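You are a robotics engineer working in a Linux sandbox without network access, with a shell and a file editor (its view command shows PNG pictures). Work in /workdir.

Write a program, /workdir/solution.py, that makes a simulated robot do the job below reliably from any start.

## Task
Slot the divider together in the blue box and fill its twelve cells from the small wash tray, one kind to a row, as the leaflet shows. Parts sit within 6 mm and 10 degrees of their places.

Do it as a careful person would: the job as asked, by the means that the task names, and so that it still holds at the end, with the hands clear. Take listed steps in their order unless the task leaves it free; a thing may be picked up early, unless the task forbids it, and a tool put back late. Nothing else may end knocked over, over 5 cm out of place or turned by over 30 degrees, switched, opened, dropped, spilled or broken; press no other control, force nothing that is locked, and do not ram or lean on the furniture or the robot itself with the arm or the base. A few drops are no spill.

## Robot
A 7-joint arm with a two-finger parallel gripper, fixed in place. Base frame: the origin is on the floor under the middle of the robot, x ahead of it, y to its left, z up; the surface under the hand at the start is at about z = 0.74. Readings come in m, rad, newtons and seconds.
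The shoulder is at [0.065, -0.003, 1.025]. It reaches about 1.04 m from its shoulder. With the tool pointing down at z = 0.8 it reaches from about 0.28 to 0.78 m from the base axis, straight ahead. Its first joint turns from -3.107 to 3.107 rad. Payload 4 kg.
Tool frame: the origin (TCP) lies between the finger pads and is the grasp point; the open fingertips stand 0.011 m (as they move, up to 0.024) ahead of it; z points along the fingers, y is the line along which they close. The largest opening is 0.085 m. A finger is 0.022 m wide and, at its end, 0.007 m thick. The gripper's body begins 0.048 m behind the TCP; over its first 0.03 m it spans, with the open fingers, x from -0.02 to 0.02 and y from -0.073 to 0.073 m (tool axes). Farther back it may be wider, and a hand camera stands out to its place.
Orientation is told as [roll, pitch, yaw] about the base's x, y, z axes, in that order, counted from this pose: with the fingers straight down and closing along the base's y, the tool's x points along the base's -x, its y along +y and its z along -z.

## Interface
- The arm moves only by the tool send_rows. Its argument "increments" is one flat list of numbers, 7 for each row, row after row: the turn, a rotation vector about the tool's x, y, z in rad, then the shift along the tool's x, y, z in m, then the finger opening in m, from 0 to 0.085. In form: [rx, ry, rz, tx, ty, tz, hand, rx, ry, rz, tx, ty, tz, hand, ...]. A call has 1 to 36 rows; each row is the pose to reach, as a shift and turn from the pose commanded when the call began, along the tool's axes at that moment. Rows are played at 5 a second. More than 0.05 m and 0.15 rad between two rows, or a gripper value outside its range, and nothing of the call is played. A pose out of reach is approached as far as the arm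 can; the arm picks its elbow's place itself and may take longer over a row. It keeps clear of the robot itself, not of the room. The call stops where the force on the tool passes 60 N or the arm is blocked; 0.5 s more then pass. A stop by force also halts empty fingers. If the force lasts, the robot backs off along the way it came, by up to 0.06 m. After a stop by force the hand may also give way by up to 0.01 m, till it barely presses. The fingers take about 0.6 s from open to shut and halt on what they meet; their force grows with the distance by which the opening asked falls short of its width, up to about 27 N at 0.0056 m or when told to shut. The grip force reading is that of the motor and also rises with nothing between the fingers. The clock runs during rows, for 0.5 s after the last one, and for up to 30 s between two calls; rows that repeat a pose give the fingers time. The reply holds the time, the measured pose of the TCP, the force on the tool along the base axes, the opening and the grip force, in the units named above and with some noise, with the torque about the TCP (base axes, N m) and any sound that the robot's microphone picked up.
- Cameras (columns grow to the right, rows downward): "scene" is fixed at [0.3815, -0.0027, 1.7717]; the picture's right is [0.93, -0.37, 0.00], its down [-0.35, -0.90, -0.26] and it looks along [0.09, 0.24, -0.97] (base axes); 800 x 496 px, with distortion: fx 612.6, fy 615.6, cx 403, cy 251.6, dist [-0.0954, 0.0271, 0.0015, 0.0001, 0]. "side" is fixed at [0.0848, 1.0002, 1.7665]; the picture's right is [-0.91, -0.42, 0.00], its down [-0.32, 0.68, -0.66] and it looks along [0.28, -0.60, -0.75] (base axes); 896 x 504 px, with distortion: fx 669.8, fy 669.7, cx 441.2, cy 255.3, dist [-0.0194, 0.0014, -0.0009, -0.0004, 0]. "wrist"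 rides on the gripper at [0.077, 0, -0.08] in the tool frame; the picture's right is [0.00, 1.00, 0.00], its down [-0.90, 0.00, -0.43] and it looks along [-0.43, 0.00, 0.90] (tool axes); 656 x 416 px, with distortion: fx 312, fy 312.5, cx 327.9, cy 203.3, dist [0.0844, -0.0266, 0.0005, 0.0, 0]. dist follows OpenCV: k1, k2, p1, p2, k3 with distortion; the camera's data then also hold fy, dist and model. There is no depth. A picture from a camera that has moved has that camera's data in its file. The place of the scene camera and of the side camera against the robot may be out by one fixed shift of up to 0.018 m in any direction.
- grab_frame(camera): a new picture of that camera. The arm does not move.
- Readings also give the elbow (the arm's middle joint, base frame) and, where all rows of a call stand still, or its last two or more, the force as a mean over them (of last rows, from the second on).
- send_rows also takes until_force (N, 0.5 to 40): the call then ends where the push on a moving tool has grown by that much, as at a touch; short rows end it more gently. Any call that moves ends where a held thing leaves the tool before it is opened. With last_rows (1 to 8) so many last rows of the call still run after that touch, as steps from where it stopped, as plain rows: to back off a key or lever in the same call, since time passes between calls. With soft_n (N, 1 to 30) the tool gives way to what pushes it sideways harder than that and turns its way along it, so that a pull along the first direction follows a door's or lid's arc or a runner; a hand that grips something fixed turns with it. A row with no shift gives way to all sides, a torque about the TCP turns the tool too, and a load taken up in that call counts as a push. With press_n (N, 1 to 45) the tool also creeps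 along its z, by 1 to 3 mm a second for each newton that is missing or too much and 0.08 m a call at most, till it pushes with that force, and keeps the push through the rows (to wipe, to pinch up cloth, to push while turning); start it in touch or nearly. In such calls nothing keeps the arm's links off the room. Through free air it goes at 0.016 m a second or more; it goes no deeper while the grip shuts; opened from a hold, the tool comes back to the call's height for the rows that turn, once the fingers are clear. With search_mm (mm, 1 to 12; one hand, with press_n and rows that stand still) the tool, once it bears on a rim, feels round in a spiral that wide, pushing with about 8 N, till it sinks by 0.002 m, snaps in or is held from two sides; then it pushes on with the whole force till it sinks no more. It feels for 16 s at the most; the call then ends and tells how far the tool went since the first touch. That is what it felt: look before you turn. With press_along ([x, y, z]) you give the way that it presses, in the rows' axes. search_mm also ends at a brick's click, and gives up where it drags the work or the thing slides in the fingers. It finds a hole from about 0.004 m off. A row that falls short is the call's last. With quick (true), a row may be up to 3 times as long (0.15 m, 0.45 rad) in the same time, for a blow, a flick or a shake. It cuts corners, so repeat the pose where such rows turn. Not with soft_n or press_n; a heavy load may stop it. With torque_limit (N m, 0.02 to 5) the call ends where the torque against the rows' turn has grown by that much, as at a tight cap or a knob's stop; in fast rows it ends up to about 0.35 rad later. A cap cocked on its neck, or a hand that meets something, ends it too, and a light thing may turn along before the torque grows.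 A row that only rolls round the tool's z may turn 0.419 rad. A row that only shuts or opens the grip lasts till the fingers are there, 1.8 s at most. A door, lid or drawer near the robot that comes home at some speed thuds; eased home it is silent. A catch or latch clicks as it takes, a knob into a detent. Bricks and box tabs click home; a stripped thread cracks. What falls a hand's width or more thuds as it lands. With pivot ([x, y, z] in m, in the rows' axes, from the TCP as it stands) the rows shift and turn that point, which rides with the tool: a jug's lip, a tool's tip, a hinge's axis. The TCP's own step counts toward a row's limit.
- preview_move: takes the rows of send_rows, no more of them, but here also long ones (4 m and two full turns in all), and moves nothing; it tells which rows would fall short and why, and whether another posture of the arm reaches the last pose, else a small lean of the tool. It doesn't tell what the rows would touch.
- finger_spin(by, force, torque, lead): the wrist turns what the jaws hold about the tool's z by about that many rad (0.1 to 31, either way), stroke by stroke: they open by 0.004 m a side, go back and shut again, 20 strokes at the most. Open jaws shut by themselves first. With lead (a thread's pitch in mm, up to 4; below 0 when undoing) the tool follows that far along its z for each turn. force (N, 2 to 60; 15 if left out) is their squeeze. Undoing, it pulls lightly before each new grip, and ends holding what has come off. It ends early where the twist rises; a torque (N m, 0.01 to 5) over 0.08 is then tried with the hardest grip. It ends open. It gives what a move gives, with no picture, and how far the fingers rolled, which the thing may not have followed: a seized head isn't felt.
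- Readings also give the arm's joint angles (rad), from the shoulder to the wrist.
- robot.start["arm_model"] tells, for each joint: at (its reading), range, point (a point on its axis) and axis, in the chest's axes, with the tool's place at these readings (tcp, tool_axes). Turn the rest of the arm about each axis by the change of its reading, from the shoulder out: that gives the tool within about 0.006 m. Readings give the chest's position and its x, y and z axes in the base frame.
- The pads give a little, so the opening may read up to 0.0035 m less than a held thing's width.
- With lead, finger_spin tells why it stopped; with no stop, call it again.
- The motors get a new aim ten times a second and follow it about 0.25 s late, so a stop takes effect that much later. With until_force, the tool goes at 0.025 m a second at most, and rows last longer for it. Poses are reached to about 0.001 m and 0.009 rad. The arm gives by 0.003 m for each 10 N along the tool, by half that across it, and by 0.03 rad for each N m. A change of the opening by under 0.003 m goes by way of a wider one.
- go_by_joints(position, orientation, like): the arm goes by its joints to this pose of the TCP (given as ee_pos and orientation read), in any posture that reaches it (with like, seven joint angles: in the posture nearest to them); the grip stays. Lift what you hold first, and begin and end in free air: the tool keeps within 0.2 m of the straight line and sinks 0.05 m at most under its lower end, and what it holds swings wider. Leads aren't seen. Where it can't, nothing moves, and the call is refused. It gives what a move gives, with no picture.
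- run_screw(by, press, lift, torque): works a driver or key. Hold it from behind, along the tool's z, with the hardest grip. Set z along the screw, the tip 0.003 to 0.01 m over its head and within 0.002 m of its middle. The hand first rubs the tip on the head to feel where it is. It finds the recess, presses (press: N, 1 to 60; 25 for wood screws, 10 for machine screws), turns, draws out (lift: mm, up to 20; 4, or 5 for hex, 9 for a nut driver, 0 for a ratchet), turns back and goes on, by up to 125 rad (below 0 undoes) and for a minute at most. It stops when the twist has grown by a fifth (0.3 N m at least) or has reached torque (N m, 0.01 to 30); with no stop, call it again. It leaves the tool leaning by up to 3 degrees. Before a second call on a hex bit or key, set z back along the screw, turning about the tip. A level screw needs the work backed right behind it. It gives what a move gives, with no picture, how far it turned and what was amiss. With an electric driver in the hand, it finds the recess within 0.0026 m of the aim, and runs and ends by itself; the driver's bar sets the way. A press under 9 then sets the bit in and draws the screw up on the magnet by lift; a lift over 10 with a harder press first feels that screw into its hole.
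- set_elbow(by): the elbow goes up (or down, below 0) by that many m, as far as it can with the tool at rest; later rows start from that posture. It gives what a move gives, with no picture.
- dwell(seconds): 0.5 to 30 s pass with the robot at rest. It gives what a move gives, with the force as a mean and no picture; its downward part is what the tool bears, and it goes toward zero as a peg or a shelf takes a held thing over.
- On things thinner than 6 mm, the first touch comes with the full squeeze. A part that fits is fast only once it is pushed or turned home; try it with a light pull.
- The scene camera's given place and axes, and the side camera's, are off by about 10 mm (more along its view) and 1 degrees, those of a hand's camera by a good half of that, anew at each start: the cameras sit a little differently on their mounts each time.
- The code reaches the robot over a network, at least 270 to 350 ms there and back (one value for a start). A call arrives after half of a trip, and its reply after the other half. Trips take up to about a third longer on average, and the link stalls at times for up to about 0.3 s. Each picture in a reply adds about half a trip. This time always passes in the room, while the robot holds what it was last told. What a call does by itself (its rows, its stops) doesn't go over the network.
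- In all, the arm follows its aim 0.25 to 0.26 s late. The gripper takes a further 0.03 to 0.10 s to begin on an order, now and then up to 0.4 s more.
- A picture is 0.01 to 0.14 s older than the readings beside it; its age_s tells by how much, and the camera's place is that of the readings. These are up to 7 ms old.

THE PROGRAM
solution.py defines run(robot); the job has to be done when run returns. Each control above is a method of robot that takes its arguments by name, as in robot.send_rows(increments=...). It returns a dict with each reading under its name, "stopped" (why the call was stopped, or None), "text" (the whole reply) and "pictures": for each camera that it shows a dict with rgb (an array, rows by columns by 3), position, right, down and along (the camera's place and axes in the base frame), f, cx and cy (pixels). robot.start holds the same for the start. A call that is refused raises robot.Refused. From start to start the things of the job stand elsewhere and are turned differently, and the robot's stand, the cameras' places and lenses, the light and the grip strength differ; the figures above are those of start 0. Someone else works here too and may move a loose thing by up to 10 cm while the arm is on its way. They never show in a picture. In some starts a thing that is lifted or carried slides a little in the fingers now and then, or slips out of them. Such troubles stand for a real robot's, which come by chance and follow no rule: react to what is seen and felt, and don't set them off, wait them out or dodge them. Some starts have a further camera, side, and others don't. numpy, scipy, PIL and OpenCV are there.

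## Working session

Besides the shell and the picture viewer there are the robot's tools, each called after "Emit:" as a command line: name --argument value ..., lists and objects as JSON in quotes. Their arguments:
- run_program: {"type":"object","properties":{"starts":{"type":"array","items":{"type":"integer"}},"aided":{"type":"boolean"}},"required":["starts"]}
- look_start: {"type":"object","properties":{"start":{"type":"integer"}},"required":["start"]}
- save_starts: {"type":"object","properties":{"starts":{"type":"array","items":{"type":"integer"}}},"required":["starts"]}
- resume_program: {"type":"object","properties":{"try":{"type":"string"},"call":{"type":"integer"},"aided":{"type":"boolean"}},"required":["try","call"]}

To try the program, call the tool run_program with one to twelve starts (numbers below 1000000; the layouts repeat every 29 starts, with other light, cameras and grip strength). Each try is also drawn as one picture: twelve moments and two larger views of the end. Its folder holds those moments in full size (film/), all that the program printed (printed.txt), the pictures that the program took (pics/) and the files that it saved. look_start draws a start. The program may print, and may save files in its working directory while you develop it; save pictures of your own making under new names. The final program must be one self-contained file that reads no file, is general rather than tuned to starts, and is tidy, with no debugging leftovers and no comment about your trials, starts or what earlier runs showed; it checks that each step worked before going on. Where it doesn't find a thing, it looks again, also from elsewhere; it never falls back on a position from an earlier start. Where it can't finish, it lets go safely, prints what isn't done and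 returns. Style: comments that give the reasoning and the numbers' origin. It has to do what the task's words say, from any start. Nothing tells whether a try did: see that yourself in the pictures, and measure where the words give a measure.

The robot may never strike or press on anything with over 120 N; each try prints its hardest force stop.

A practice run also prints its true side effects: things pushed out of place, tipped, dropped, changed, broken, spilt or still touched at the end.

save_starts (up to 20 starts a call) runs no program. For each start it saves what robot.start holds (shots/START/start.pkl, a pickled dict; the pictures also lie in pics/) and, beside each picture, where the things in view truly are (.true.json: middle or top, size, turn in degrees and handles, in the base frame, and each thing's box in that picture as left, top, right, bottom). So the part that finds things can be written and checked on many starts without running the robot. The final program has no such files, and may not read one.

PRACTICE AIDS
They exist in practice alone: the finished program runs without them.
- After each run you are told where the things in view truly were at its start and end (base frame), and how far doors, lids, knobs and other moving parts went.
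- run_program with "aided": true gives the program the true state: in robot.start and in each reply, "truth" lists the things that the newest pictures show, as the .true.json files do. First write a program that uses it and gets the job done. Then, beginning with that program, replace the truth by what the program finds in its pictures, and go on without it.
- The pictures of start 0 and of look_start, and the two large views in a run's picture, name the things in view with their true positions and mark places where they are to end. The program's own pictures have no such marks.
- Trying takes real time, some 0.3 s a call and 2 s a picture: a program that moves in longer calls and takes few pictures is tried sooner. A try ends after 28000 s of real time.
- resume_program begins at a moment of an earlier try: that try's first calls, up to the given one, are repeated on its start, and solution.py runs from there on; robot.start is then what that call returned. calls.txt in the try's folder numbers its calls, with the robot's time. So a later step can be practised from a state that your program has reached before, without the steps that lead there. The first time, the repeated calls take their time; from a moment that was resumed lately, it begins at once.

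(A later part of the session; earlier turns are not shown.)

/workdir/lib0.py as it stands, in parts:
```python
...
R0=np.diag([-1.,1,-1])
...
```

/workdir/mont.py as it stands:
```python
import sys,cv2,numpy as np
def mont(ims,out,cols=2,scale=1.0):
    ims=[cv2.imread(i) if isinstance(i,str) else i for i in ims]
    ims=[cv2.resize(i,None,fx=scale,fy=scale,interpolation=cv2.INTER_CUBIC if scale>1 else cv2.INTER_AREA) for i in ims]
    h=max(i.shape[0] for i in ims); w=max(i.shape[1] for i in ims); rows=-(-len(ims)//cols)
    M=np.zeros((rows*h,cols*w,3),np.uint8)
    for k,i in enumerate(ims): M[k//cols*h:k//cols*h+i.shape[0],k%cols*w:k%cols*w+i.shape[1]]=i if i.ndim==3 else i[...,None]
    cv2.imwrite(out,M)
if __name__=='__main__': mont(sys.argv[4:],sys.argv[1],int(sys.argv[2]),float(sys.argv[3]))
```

View /workdir/v/a.png

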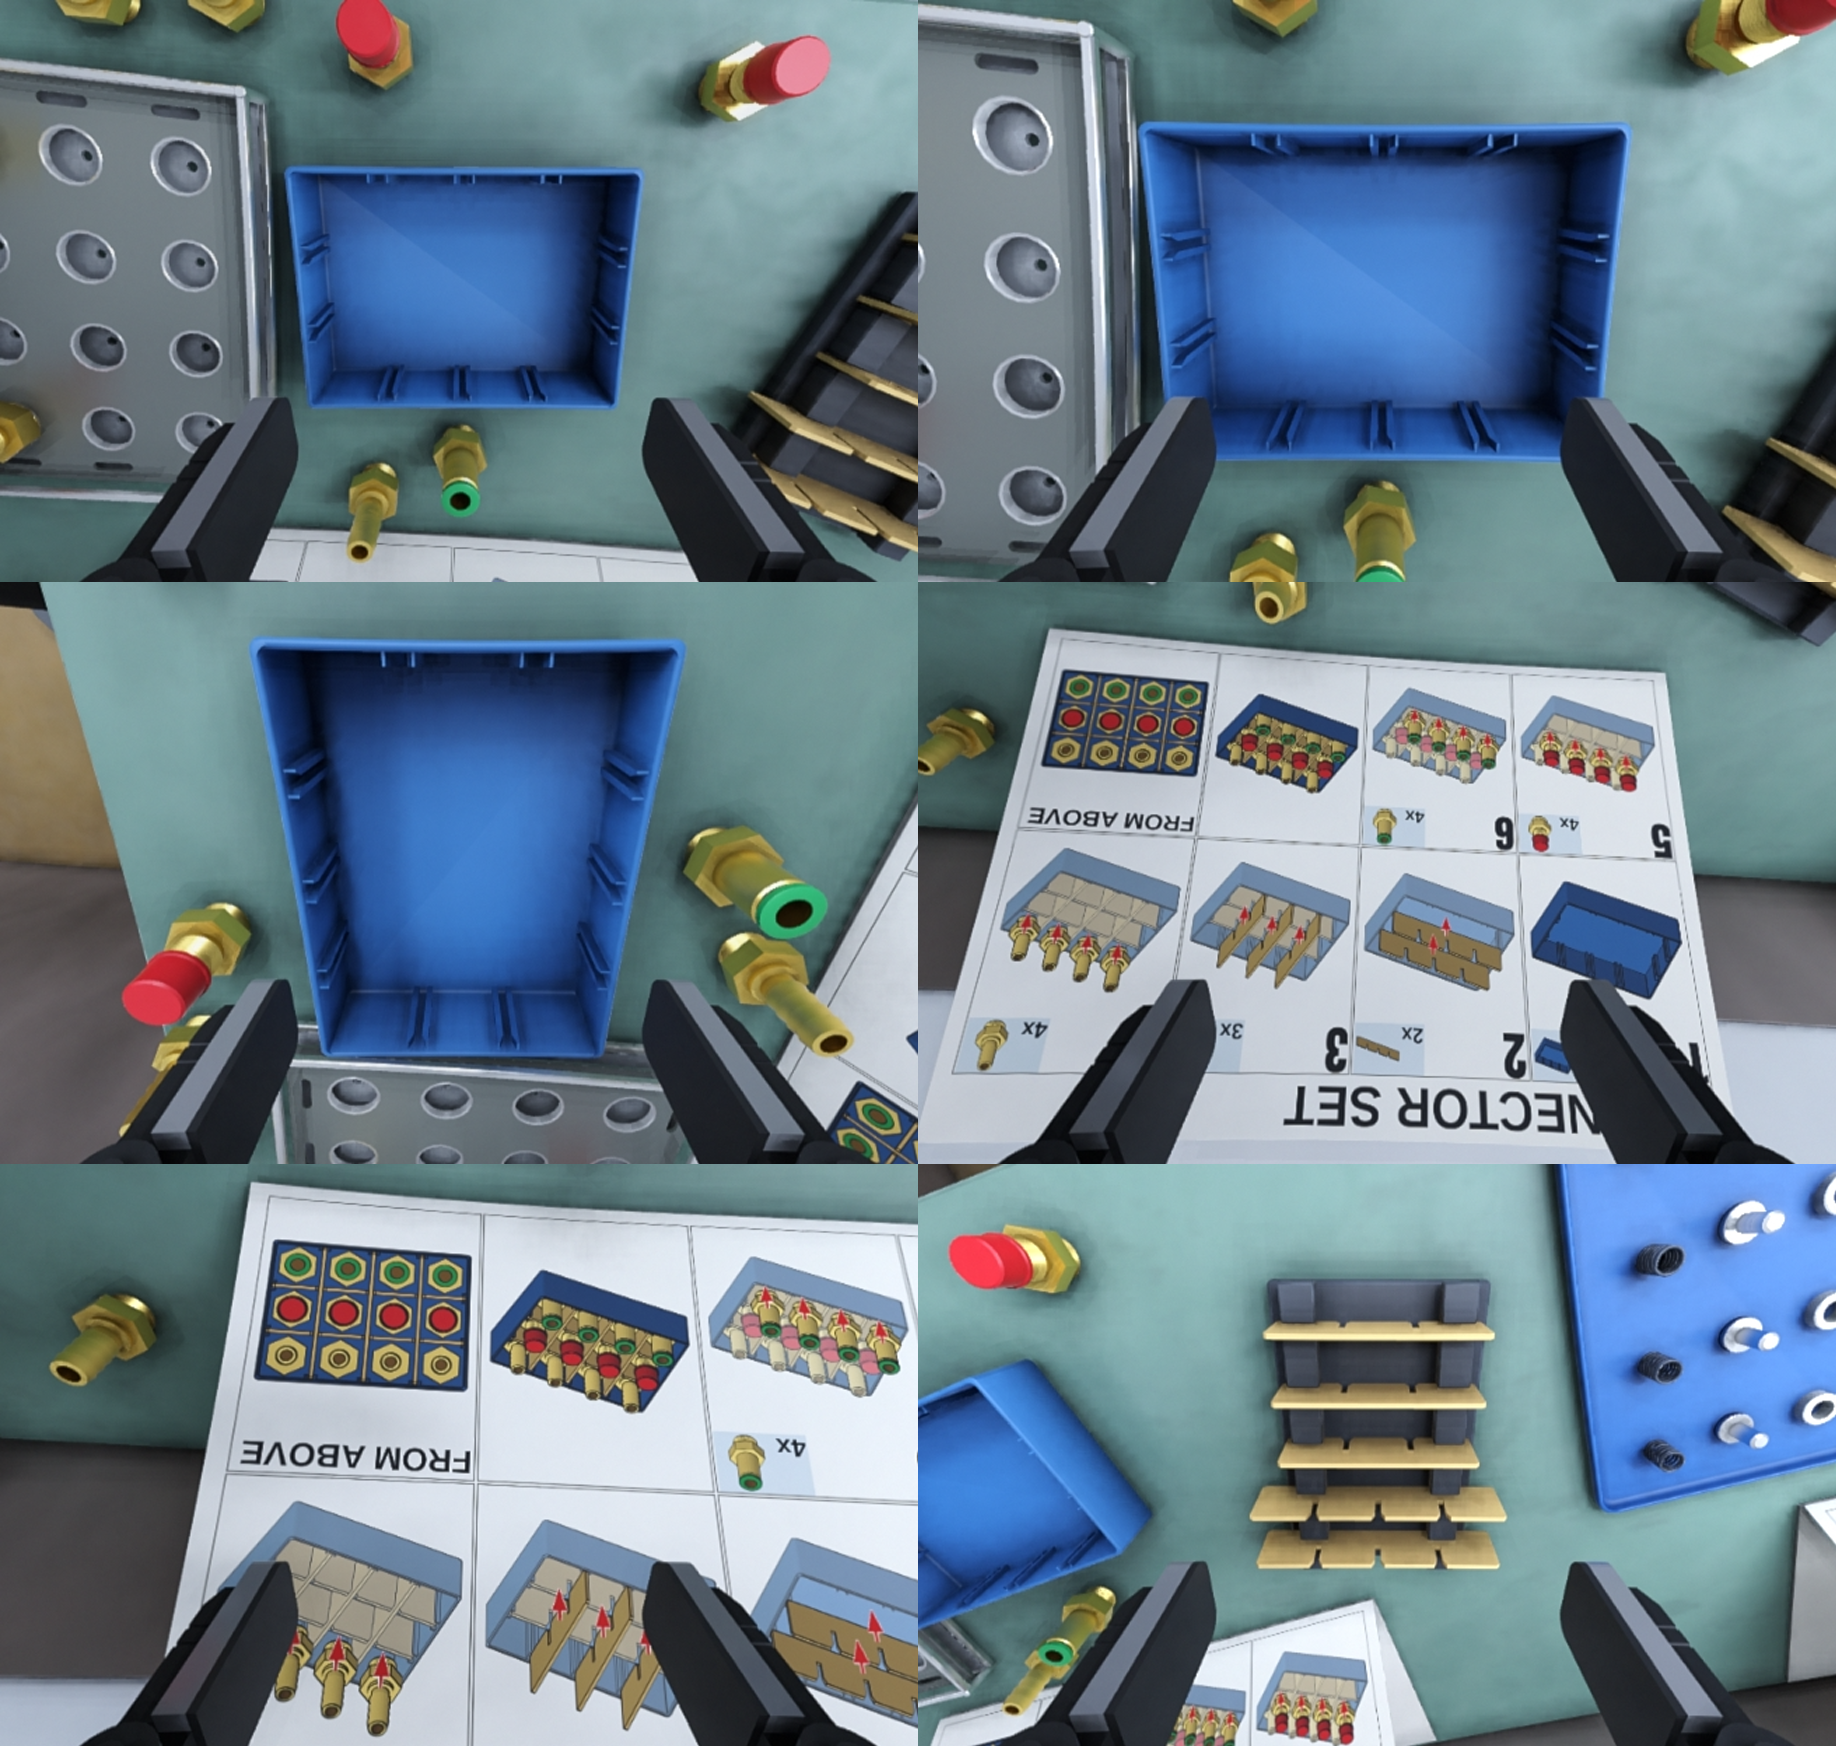

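View /workdir/v/b.png

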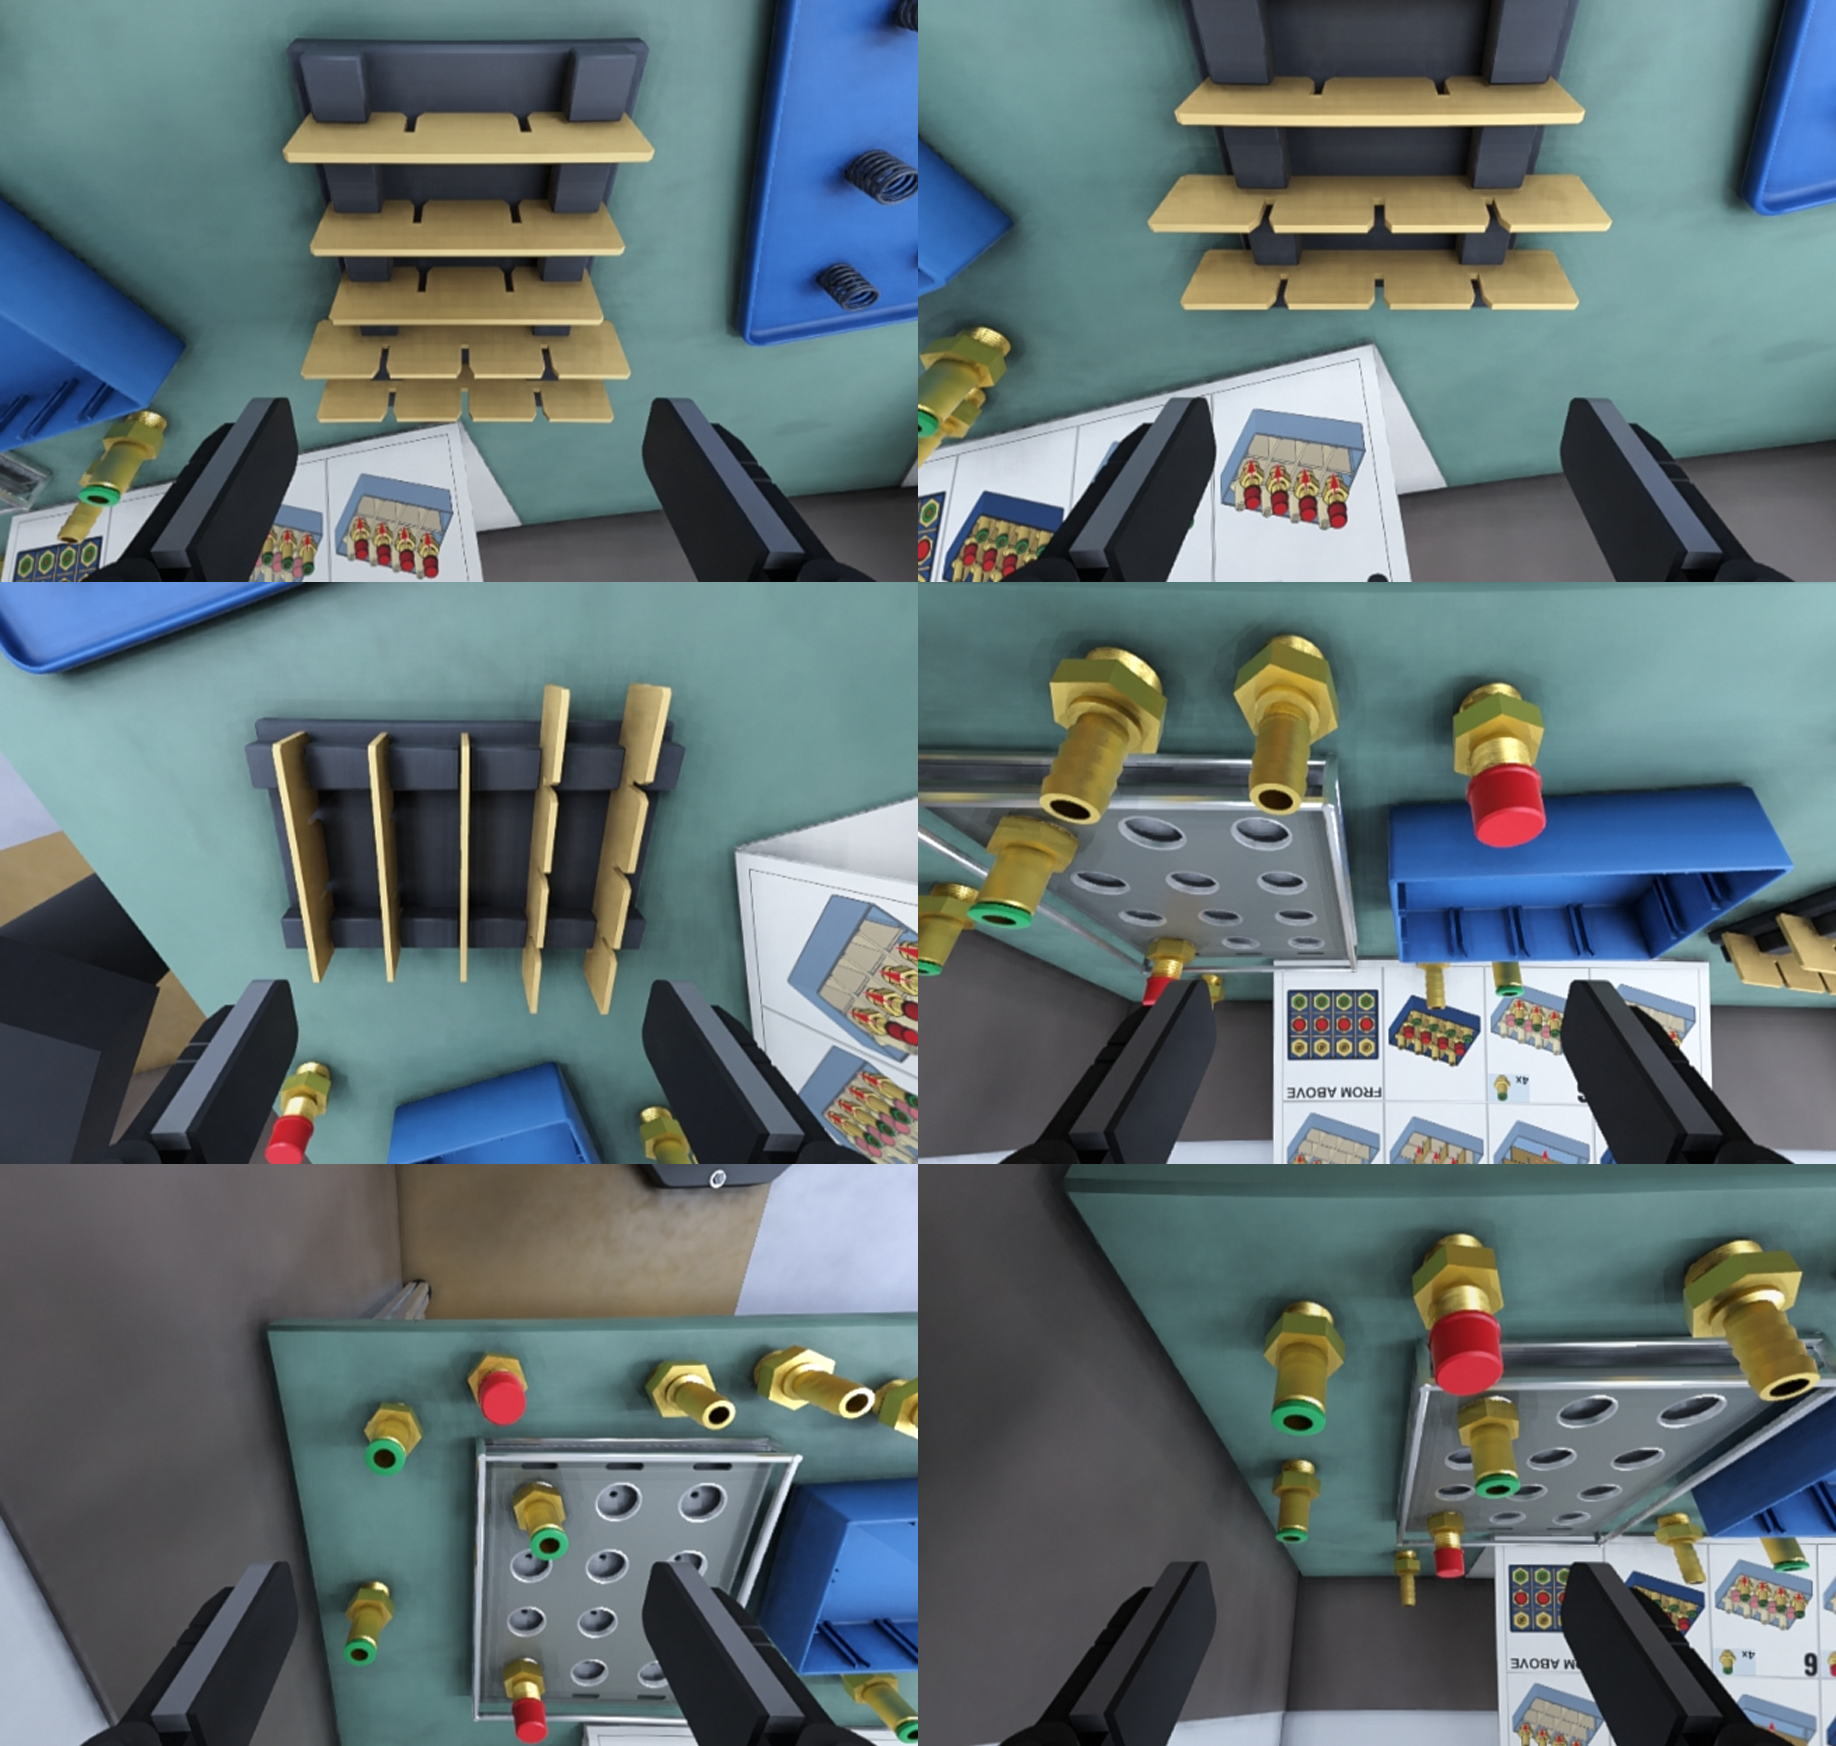

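```bash
cd /workdir; cat > ba0.py <<'E'
import pickle,numpy as np,cv2,itertools,sys
from scipy.optimize import least_squares
from scipy.spatial.transform import Rotation as Rot
L=pickle.load(open(sys.argv[1]+'/log.pkl','rb'))
P=[r['pictures']['wrist'] for r in L if 'wrist' in r['pictures']]
sift=cv2.SIFT_create(contrastThreshold=0.02,enable_precise_upscale=True)
F=[]
for p in P:
    g=cv2.cvtColor(p['rgb'],cv2.COLOR_RGB2GRAY); m=np.full(g.shape,255,np.uint8); m[275:,40:225]=0; m[275:,445:630]=0
    F.append(sift.detectAndCompute(g,m))
K=lambda p:np.array([[p['f'],0,p['cx']],[0,p['fy'],p['cy']],[0,0,1]])
I=[];J=[];U=[];V=[]
bf=cv2.BFMatcher()
for i,j in itertools.combinations(range(len(P)),2):
    for a,b in bf.knnMatch(F[i][1],F[j][1],k=2):
        if a.distance<.7*b.distance and F[i][0][a.queryIdx].size<8:
            I.append(i);J.append(j);U.append(F[i][0][a.queryIdx].pt);V.append(F[j][0][a.trainIdx].pt)
I,J,U,V=map(np.array,(I,J,U,V))
C=np.array([p['position'] for p in P]); R=np.array([np.c_[p['right'],p['down'],p['along']] for p in P])
def res(x,intr):
    k=K(P[0]).copy(); d=P[0]['dist'].copy()
    if intr: k[0,0]+=x[6];k[1,1]+=x[7];k[0,2]+=x[8];k[1,2]+=x[9];d[0]+=x[10]; d[1]+=x[11]
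    Rc=R@Rot.from_rotvec(x[3:6]*1e-3).as_matrix(); Cc=C+R@(x[:3]*1e-3)
    def ray(U,I):
        n=cv2.undistortPointsIter(U[:,None],k,d,None,None,(3,20,1e-9))[:,0]; n=np.c_[n,np.ones(len(n))]; n/=np.linalg.norm(n,axis=1)[:,None]
        return np.einsum('nij,nj->ni',Rc[I],n)
    a,b=ray(U,I),ray(V,J); t=Cc[J]-Cc[I]
    e=np.sum(np.cross(a,b)*t,1)/np.sqrt(np.sum(np.cross(t,a)**2,1)+np.sum(np.cross(t,b)**2,1))
    return e*312
ok=abs(res(np.zeros(12),0))<15; I,J,U,V=I[ok],J[ok],U[ok],V[ok]; print(len(I))
for intr in (0,1):
    x=np.zeros(12)
    for fs in (3,1,.3): x=least_squares(res,x,args=(intr,),loss='cauchy',f_scale=fs).x
    print(np.round(x,3),np.median(abs(res(x,intr))))
E
python3 ba0.py runs/003_start0
python3 - <<'E'
import json,numpy as np,pickle
for i in range(29):
    T={}
    for c in ('scene','side','wrist'):
        for x in json.load(open(f'/workdir/shots/{i}/pics/000_{c}.true.json'))['things']: T[(x['name'],tuple(x['centre']))]=x
    r=sorted(round(float(np.hypot(x['centre'][0]-.06,x['centre'][1])),2) for x in T.values() if 'divider' not in x['name'])
    print(i,len(T),r[0],r[-3:],end=' | ')
E
```

```text
909
[-2.365 -3.94   8.868 -3.543  2.087 -1.599  0.     0.     0.     0.
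  0.     0.   ] 0.34164779552744184
[-2.505e+00 -4.306e+00  8.003e+00 -5.630e+00  7.250e-01 -1.008e+00
  1.089e+00  1.427e+00 -5.640e-01  4.280e-01 -3.000e-03  0.000e+00] 0.32574566835742824
0 16 0.35 [0.69, 0.71, 0.84] | 1 16 0.49 [0.72, 0.87, 0.87] | 2 16 0.4 [0.65, 0.77, 0.81] | 3 16 0.49 [0.8, 0.85, 0.88] | 4 16 0.43 [0.65, 0.81, 0.83] | 5 16 0.38 [0.61, 0.67, 0.77] | 6 16 0.41 [0.61, 0.7, 0.81] | 7 16 0.49 [0.75, 0.83, 0.89] | 8 16 0.41 [0.74, 0.79, 0.81] | 9 16 0.28 [0.53, 0.58, 0.66] | 10 16 0.44 [0.82, 0.85, 0.88] | 11 16 0.32 [0.54, 0.65, 0.69] | 12 16 0.52 [0.78, 0.8, 0.83] | 13 16 0.51 [0.68, 0.75, 0.91] | 14 16 0.42 [0.63, 0.67, 0.86] | 15 16 0.36 [0.62, 0.68, 0.8] | 16 16 0.48 [0.71, 0.79, 0.87] | 17 16 0.5 [0.69, 0.81, 0.85] | 18 16 0.33 [0.71, 0.77, 0.85] | 19 16 0.48 [0.75, 0.81, 0.91] | 20 16 0.41 [0.72, 0.8, 0.85] | 21 16 0.44 [0.71, 0.82, 0.83] | 22 16 0.37 [0.65, 0.73, 0.84] | 23 16 0.45 [0.72, 0.77, 0.83] | 24 16 0.43 [0.68, 0.83, 0.83] | 25 16 0.36 [0.62, 0.69, 0.74] | 26 16 0.4 [0.67, 0.74, 0.79] | 27 16 0.39 [0.71, 0.75, 0.8] | 28 16 0.35 [0.68, 0.72, 0.81] | 
```

View /workdir/runs/003_start0/film.png

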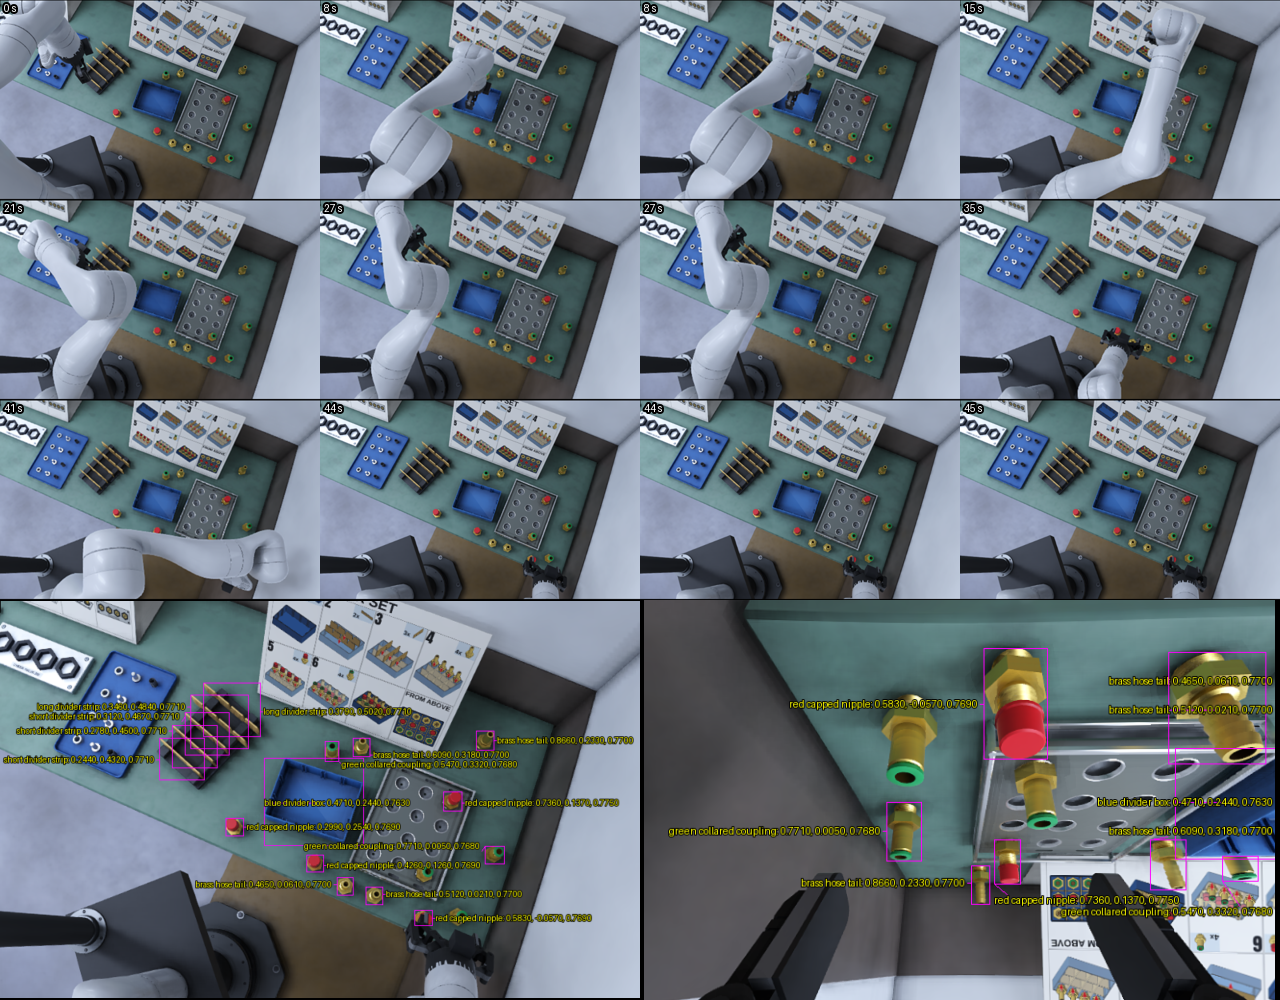

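```bash
cd /workdir; mkdir -p src; cat > src/a_geom.py <<'E'
import itertools

import cv2
import numpy as np
from scipy import ndimage
from scipy.optimize import least_squares
from scipy.spatial.transform import Rotation

UP = np.array([0.0, 0.0, 1.0])
FINGERS_DOWN = np.diag([-1.0, 1.0, -1.0])
DEG = np.pi / 180


def turn(vector):
    return Rotation.from_rotvec(vector).as_matrix()


def turn_vector(matrix):
    return Rotation.from_matrix(matrix).as_rotvec()


def about_z(angle):
    c, s = np.cos(angle), np.sin(angle)
    return np.array([[c, -s, 0.0], [s, c, 0.0], [0.0, 0.0, 1.0]])


def heading(angle):
    return np.array([np.cos(angle), np.sin(angle), 0.0])


def unit(v):
    return v / np.linalg.norm(v, axis=-1, keepdims=True)


def wrap(angle, period=2 * np.pi):
    return (angle + period / 2) % period - period / 2


class View:
    def __init__(self, picture, fix=np.zeros(6)):
        self.rgb = np.ascontiguousarray(picture["rgb"])
        self.height, self.width = self.rgb.shape[:2]
        self.focal = np.array([picture["f"], picture.get("fy", picture["f"])])
        self.centre = np.array([picture["cx"], picture["cy"]])
        self.dist = np.array(picture.get("dist", np.zeros(5)), float)
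        self.p0 = np.array(picture["position"], float)
        u, _, vt = np.linalg.svd(np.c_[picture["right"], picture["down"], picture["along"]])
        self.R0 = u @ vt
        self.correct(fix)

    def correct(self, fix):
        self.p = self.p0 + self.R0 @ fix[:3]
        self.R = self.R0 @ turn(fix[3:6])
        return self

    def project(self, points):
        q = (np.asarray(points) - self.p) @ self.R
        depth = np.maximum(q[..., 2], 1e-3)
        x, y = np.clip(q[..., 0] / depth, -1.5, 1.5), np.clip(q[..., 1] / depth, -1.2, 1.2)
        k1, k2, p1, p2, k3 = self.dist
        r2 = x * x + y * y
        gain = 1 + r2 * (k1 + r2 * (k2 + r2 * k3))
        u = x * gain + 2 * p1 * x * y + p2 * (r2 + 2 * x * x)
        v = y * gain + 2 * p2 * x * y + p1 * (r2 + 2 * y * y)
        return np.stack([u, v], -1) * self.focal + self.centre

    def rays(self, pixels):
        pixels = np.asarray(pixels, float)
        flat = ((pixels - self.centre) / self.focal).reshape(-1, 1, 2)
        n = cv2.undistortPointsIter(flat, np.eye(3), self.dist, None, None, (3, 20, 1e-9))[:, 0]
        return (unit(np.c_[n, np.ones(len(n))]) @ self.R.T).reshape(*pixels.shape[:-1], 3)

    def on_level(self, pixels, z):
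        rays = self.rays(pixels)
        return self.p + rays * ((z - self.p[2]) / np.minimum(rays[..., 2:], -1e-3))
E
cat > t1.py <<'E'
import sys; sys.path.insert(0,'src')
from a_geom import *
import pickle
from mont import mont
L=pickle.load(open('runs/003_start0/log.pkl','rb'))
fix=np.array([-2.365,-3.94,8.868,-3.543,2.087,-1.599])*1e-3
W=[View(r['pictures']['wrist'],fix) for r in L if 'wrist' in r['pictures']]
S=View(L[-2]['pictures']['scene']); D=View(L[-1]['pictures']['side'])
def tri(obs):
    A=np.zeros((3,3));b=np.zeros(3)
    for v,px in obs:
        r=v.rays(px); M=np.eye(3)-np.outer(r,r); A+=M; b+=M@v.p
    return np.linalg.solve(A,b)
np.set_printoptions(precision=4,suppress=True)
m=lambda x,y:np.array([(x%918+.5)/1.4-.5,(y%582+.5)/1.4-.5])
print('box corners',[W[0].on_level(m(*p),.786) for p in [(285,167),(644,169),(618,408),(308,407)]])
a=tri([(W[3],m(1050,628)),(W[4],m(251,1183))]);print('leaf BR',a)
b=tri([(W[3],m(1665,673)),(W[7],m(1374,345)),(W[8],m(736,852))]);print('leaf BL',b,np.linalg.norm(a-b))
c=tri([(W[3],m(1002,829)),(W[4],m(226,1472))]);print('mid R',c)
n=unit(np.cross(b-a,c-a));print(n,np.degrees(np.arccos(abs(n[2]))))
for px in [(615,41),(543,196),(322,115)]:
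    r=S.rays(px); print(S.p+r*((a-S.p)@n)/(r@n))
mont([S.rgb[...,::-1],D.rgb[...,::-1]],'v/a.png',1,1.7)
E
python3 t1.py
```

```text
box corners [array([0.4939, 0.1413, 0.786 ]), array([0.3653, 0.2506, 0.786 ]), array([0.4466, 0.3478, 0.786 ]), array([0.5764, 0.2378, 0.786 ])]
leaf BR [0.7514 0.2406 0.7418]
leaf BL [0.4463 0.5314 0.7462] 0.42152309332188703
mid R [0.7741 0.2918 0.8795]
[ 0.6415  0.6786 -0.3578] 69.03224432832431
[0.8243 0.3413 1.0635]
[0.7475 0.2527 0.7578]
[0.4366 0.5451 0.7549]
```

View /workdir/v/a.png

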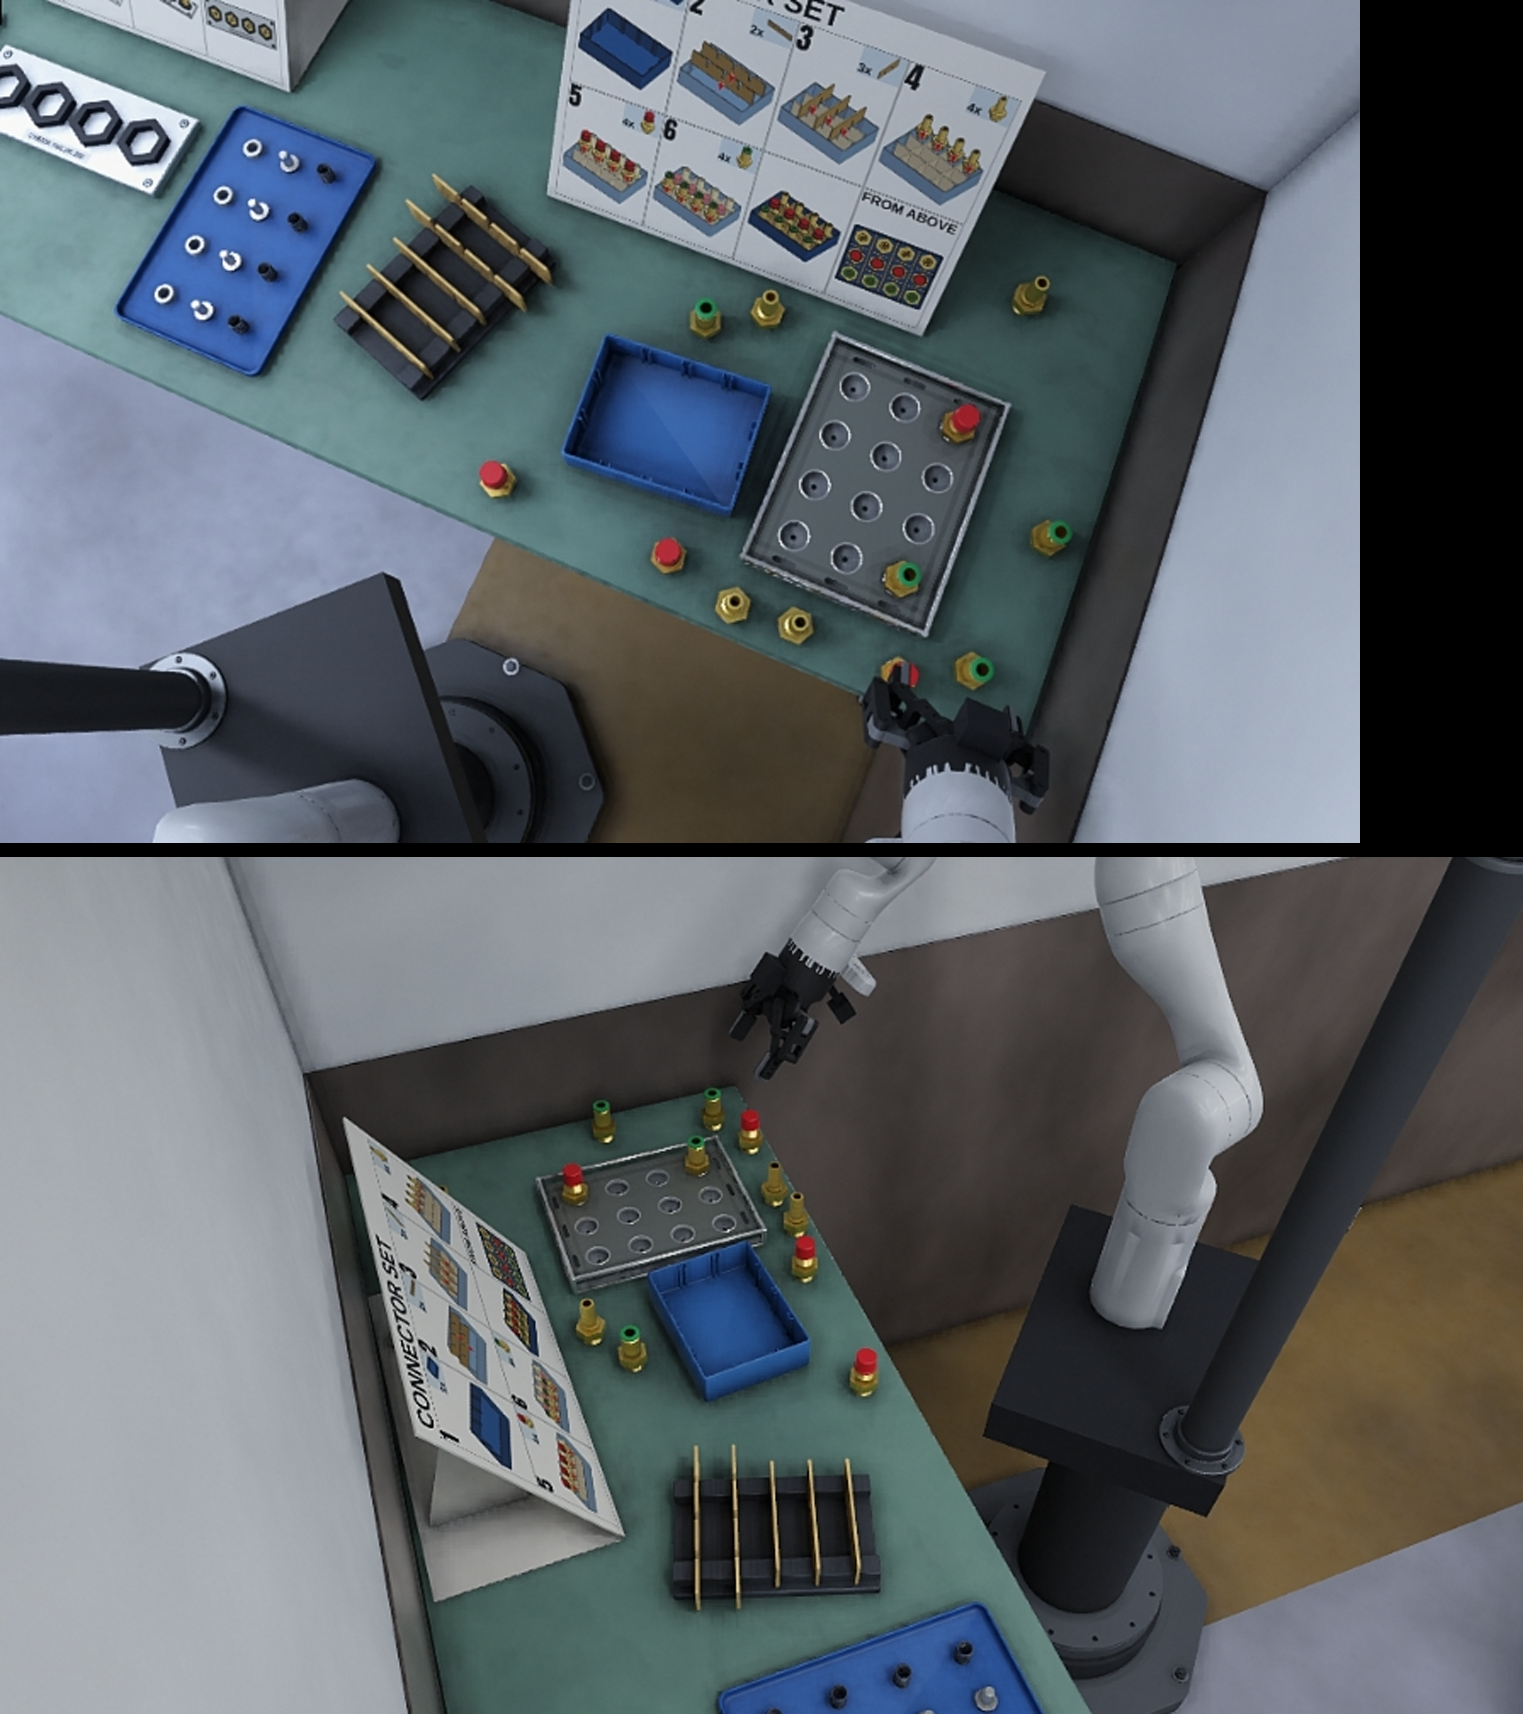

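```bash
cd /workdir; cat >> t1.py <<'E'
s=lambda x,y:np.array([(x+.5)/1.7-.5,(y+.5)/1.7-.5]); d=lambda x,y:s(x,y-857)
box=np.array([.471,.244,.786])+np.array([[1,-1,0],[-1,-1,0],[-1,1,0],[1,1,0]])*[.085,.064,0]@about_z(-40*DEG).T
pts=np.vstack([box,[a,b,[.299,.254,.798],[.771,.005,.796],[.736,.137,.804],[.547,.332,.796]]])
for V,px in ((S,[s(736,514),s(563,459),s(609,336),s(771,387),s(922,334),s(548,195),s(494,472),s(1060,532),s(967,415),s(706,310)]),(D,[d(809,1338),d(706,1380),d(649,1273),d(746,1238),d(526,1252),d(624,1535),d(866,1356),d(601,1107),d(572,1170),d(630,1333)])):
    r=least_squares(lambda x:np.r_[(V.correct(x).project(pts)-px).ravel(),x/.02],np.zeros(6)); V.correct(r.x); print(r.x,abs(r.fun).max())
cr=S.on_level(s(1178,264),.74); fr=D.on_level(d(737,1086),.74); print('bench',cr,fr,np.linalg.norm(cr-fr))
ey=unit(cr-fr); ex=np.cross(ey,UP); B=np.c_[ex,ey,UP]
print('wall corner',(tri([(S,s(1267,192)),(D,d(305,1073))])-fr)@B, 'leaf TR',(tri([(S,s(1046,70)),(D,d(344,1119))])-fr)@B,'BR',(a-fr)@B,'BL',(b-fr)@B, 'foot',(D.on_level(d(436,1600),.74)-fr)@B)
w=W[-1]; Rc=np.array([[0,-.9028,-.4301],[1,0,0],[0,-.4301,.9028]]); Rt=w.R0@Rc.T; pt=w.p0-Rt@[.077,0,-.08]
def ray_plane(V,px,y=0):
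    r=V.rays(px)@Rt; o=(V.p-pt)@Rt; return o+r*(y-o[1])/r[1]
print('cam',(w.p-pt)@Rt)
for nm,px in dict(cam=(843,1010),camtip=(857,1012),camlow=(846,1023),vis=(873,990),blk=(752,968),blk2=(765,953),blk3=(748,985)).items(): print(nm,ray_plane(D,d(*px)),ray_plane(D,d(*px),.025))
print('blk',(tri([(S,s(985,730)),(D,d(762,972))])-pt)@Rt)
E
python3 t1.py | tail -14
cat > t2.py <<'E'
import sys; sys.path.insert(0,'src')
from a_geom import *
import pickle
from mont import mont
ims=[]
for i in range(29):
    s=pickle.load(open(f'shots/{i}/start.pkl','rb')); V=View(s['pictures']['scene'])
    u,v=np.meshgrid(np.arange(-.6,.75,.004),np.arange(1.05,.1,-.004))
    P=np.stack([u,v,u*0+.74],-1)@about_z(-45*DEG).T
    px=V.project(P).astype(np.float32); im=cv2.remap(V.rgb[...,::-1],px[...,0],px[...,1],1); cv2.putText(im,str(i),(5,20),0,.7,(0,0,255),2); ims.append(im)
mont(ims,'v/a.png',5,1)
E
python3 t2.py
```

```text
[0.4366 0.5451 0.7549]
[ 0.004  -0.0077  0.0178 -0.0148  0.0052  0.0104] 1.9798025861426254
[-0.0702  0.0983 -0.1158  0.0746  0.0576 -0.1486] 57.6581369851271
bench [1.0468 0.2115 0.74  ] [ 0.7264 -0.2586  0.74  ] 0.5689286931744242
wall corner [0.0633 0.6406 0.0813] leaf TR [-0.2114  0.6386  0.2007] BR [-0.2605  0.4266  0.0018] BL [-0.6764  0.4951  0.0062] foot [-0.7272  0.696   0.    ]
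cam [ 0.0767 -0.0024 -0.0703]
cam [-0.0106  0.     -0.1554] [-0.0293  0.025  -0.1611]
camtip [ 0.0089  0.     -0.1646] [-0.0102  0.025  -0.1701]
camlow [ 0.0082  0.     -0.1437] [-0.0109  0.025  -0.1496]
vis [ 0.0028  0.     -0.201 ] [-0.0162  0.025  -0.2058]
blk [-0.1612  0.     -0.1284] [-0.1769  0.025  -0.1347]
blk2 [-0.1615  0.     -0.1536] [-0.1772  0.025  -0.1594]
blk3 [-0.1488  0.     -0.1075] [-0.1648  0.025  -0.1142]
blk [-0.1051 -0.0009 -0.1402]
```

View /workdir/v/a.png

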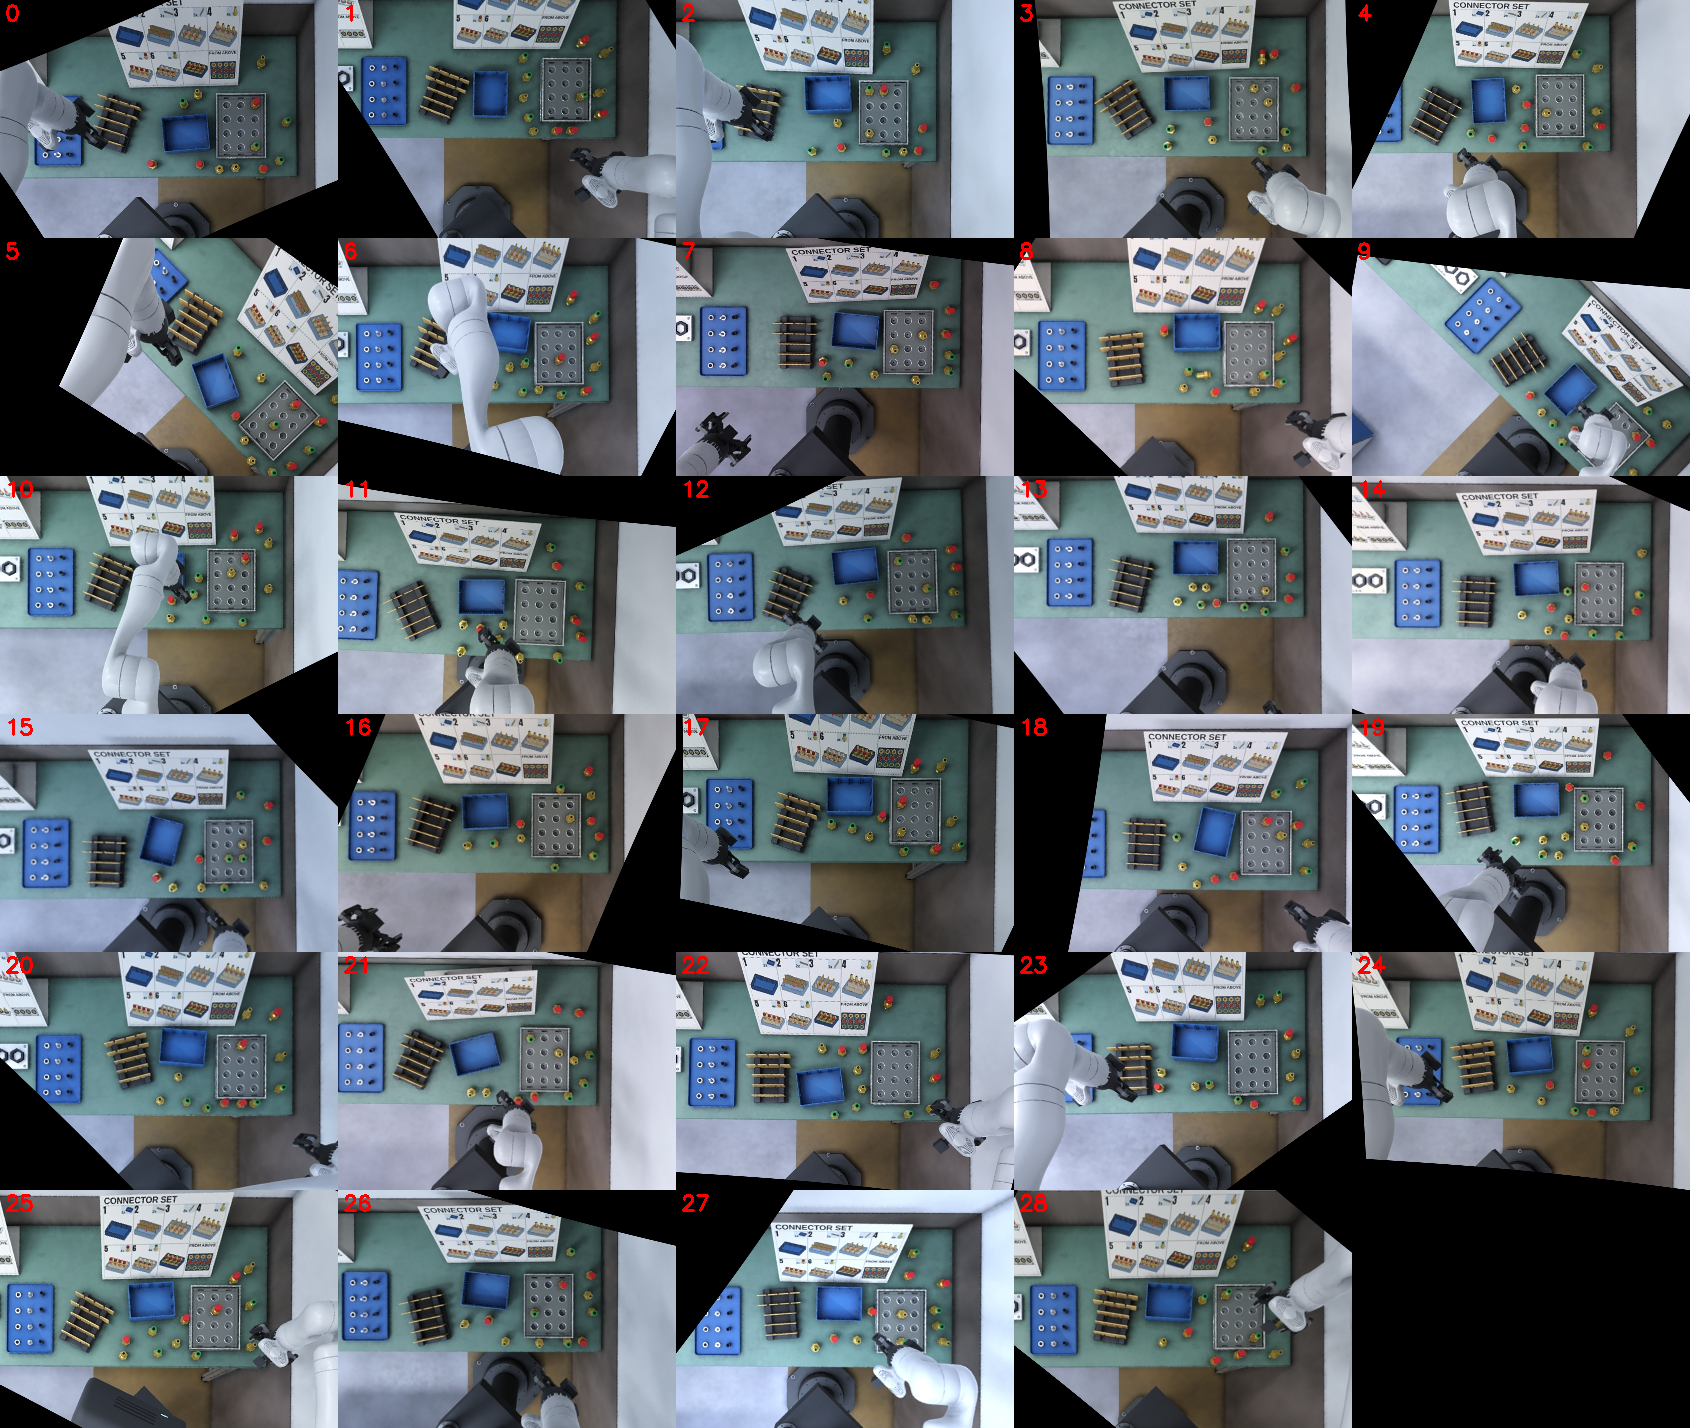

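```bash
cd /workdir; sed -i 's/\[d(809,1338),d(706,1380),d(649,1273),d(746,1238),/[d(746,1238),d(809,1338),d(706,1380),d(649,1273),/' t1.py; cat >> t1.py <<'E'
print('tray',[(tri([(S,s(*p)),(D,d(*q))])-fr)@B for p,q in [((835,334),(572,1278)),((1010,405),(537,1180)),((927,635),(718,1138)),((742,557),(765,1231))]])
print('leaf2',(S.on_level(s(291,92),.74)-fr)@B,'bluetray',[(S.on_level(s(*p),.75)-fr)@B for p in [(242,105),(380,158),(257,376),(115,312)]])
print('plate',tri([(S,s(385,572)),(D,d(1074,1206))]),tri([(S,s(385,572)),(D,d(985,1405))]),'pole',tri([(S,s(180,703)),(D,d(1202,1440))]))
E
python3 t1.py | tail -16
```

```text
[ 0.004  -0.0077  0.0178 -0.0148  0.0052  0.0104] 1.9798025861426254
[ 0.     -0.0038 -0.     -0.0039 -0.0009  0.0028] 1.467919255860636
bench [1.0468 0.2115 0.74  ] [ 0.6565 -0.171   0.74  ] 0.5464675710658047
wall corner [0.0098 0.5562 0.1605] leaf TR [-0.2341  0.5074  0.2669] BR [-0.2275  0.3559  0.0018] BL [-0.6488  0.3415  0.0062] foot [-0.6535  0.5344  0.    ]
cam [ 0.0767 -0.0024 -0.0703]
cam [ 0.0843  0.     -0.0987] [ 0.0638  0.025  -0.1074]
camtip [ 0.1053  0.     -0.1038] [ 0.0844  0.025  -0.1125]
camlow [ 0.101   0.     -0.0844] [ 0.0802  0.025  -0.0935]
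vis [ 0.1056  0.     -0.1388] [ 0.0847  0.025  -0.1467]
blk [-0.0686  0.     -0.1006] [-0.0856  0.025  -0.1093]
blk2 [-0.0646  0.     -0.1239] [-0.0817  0.025  -0.1321]
blk3 [-0.06    0.     -0.0791] [-0.0773  0.025  -0.0883]
blk [-0.0475 -0.0029 -0.1007]
tray [array([-0.311 ,  0.3119,  0.0288]), array([-0.1231,  0.3148,  0.0229]), array([-0.1224,  0.0697,  0.0228]), array([-0.311 ,  0.0693,  0.0258])]
leaf2 [-0.9738  0.3477  0.    ] bluetray [array([-1.011 ,  0.3082,  0.01  ]), array([-0.835,  0.31 ,  0.01 ]), array([-0.837 ,  0.0419,  0.01  ]), array([-1.0146,  0.0422,  0.01  ])]
plate [0.1769 0.1594 0.9912] [0.1633 0.2194 0.7418] pole [-0.0618  0.1724  0.7502]
```

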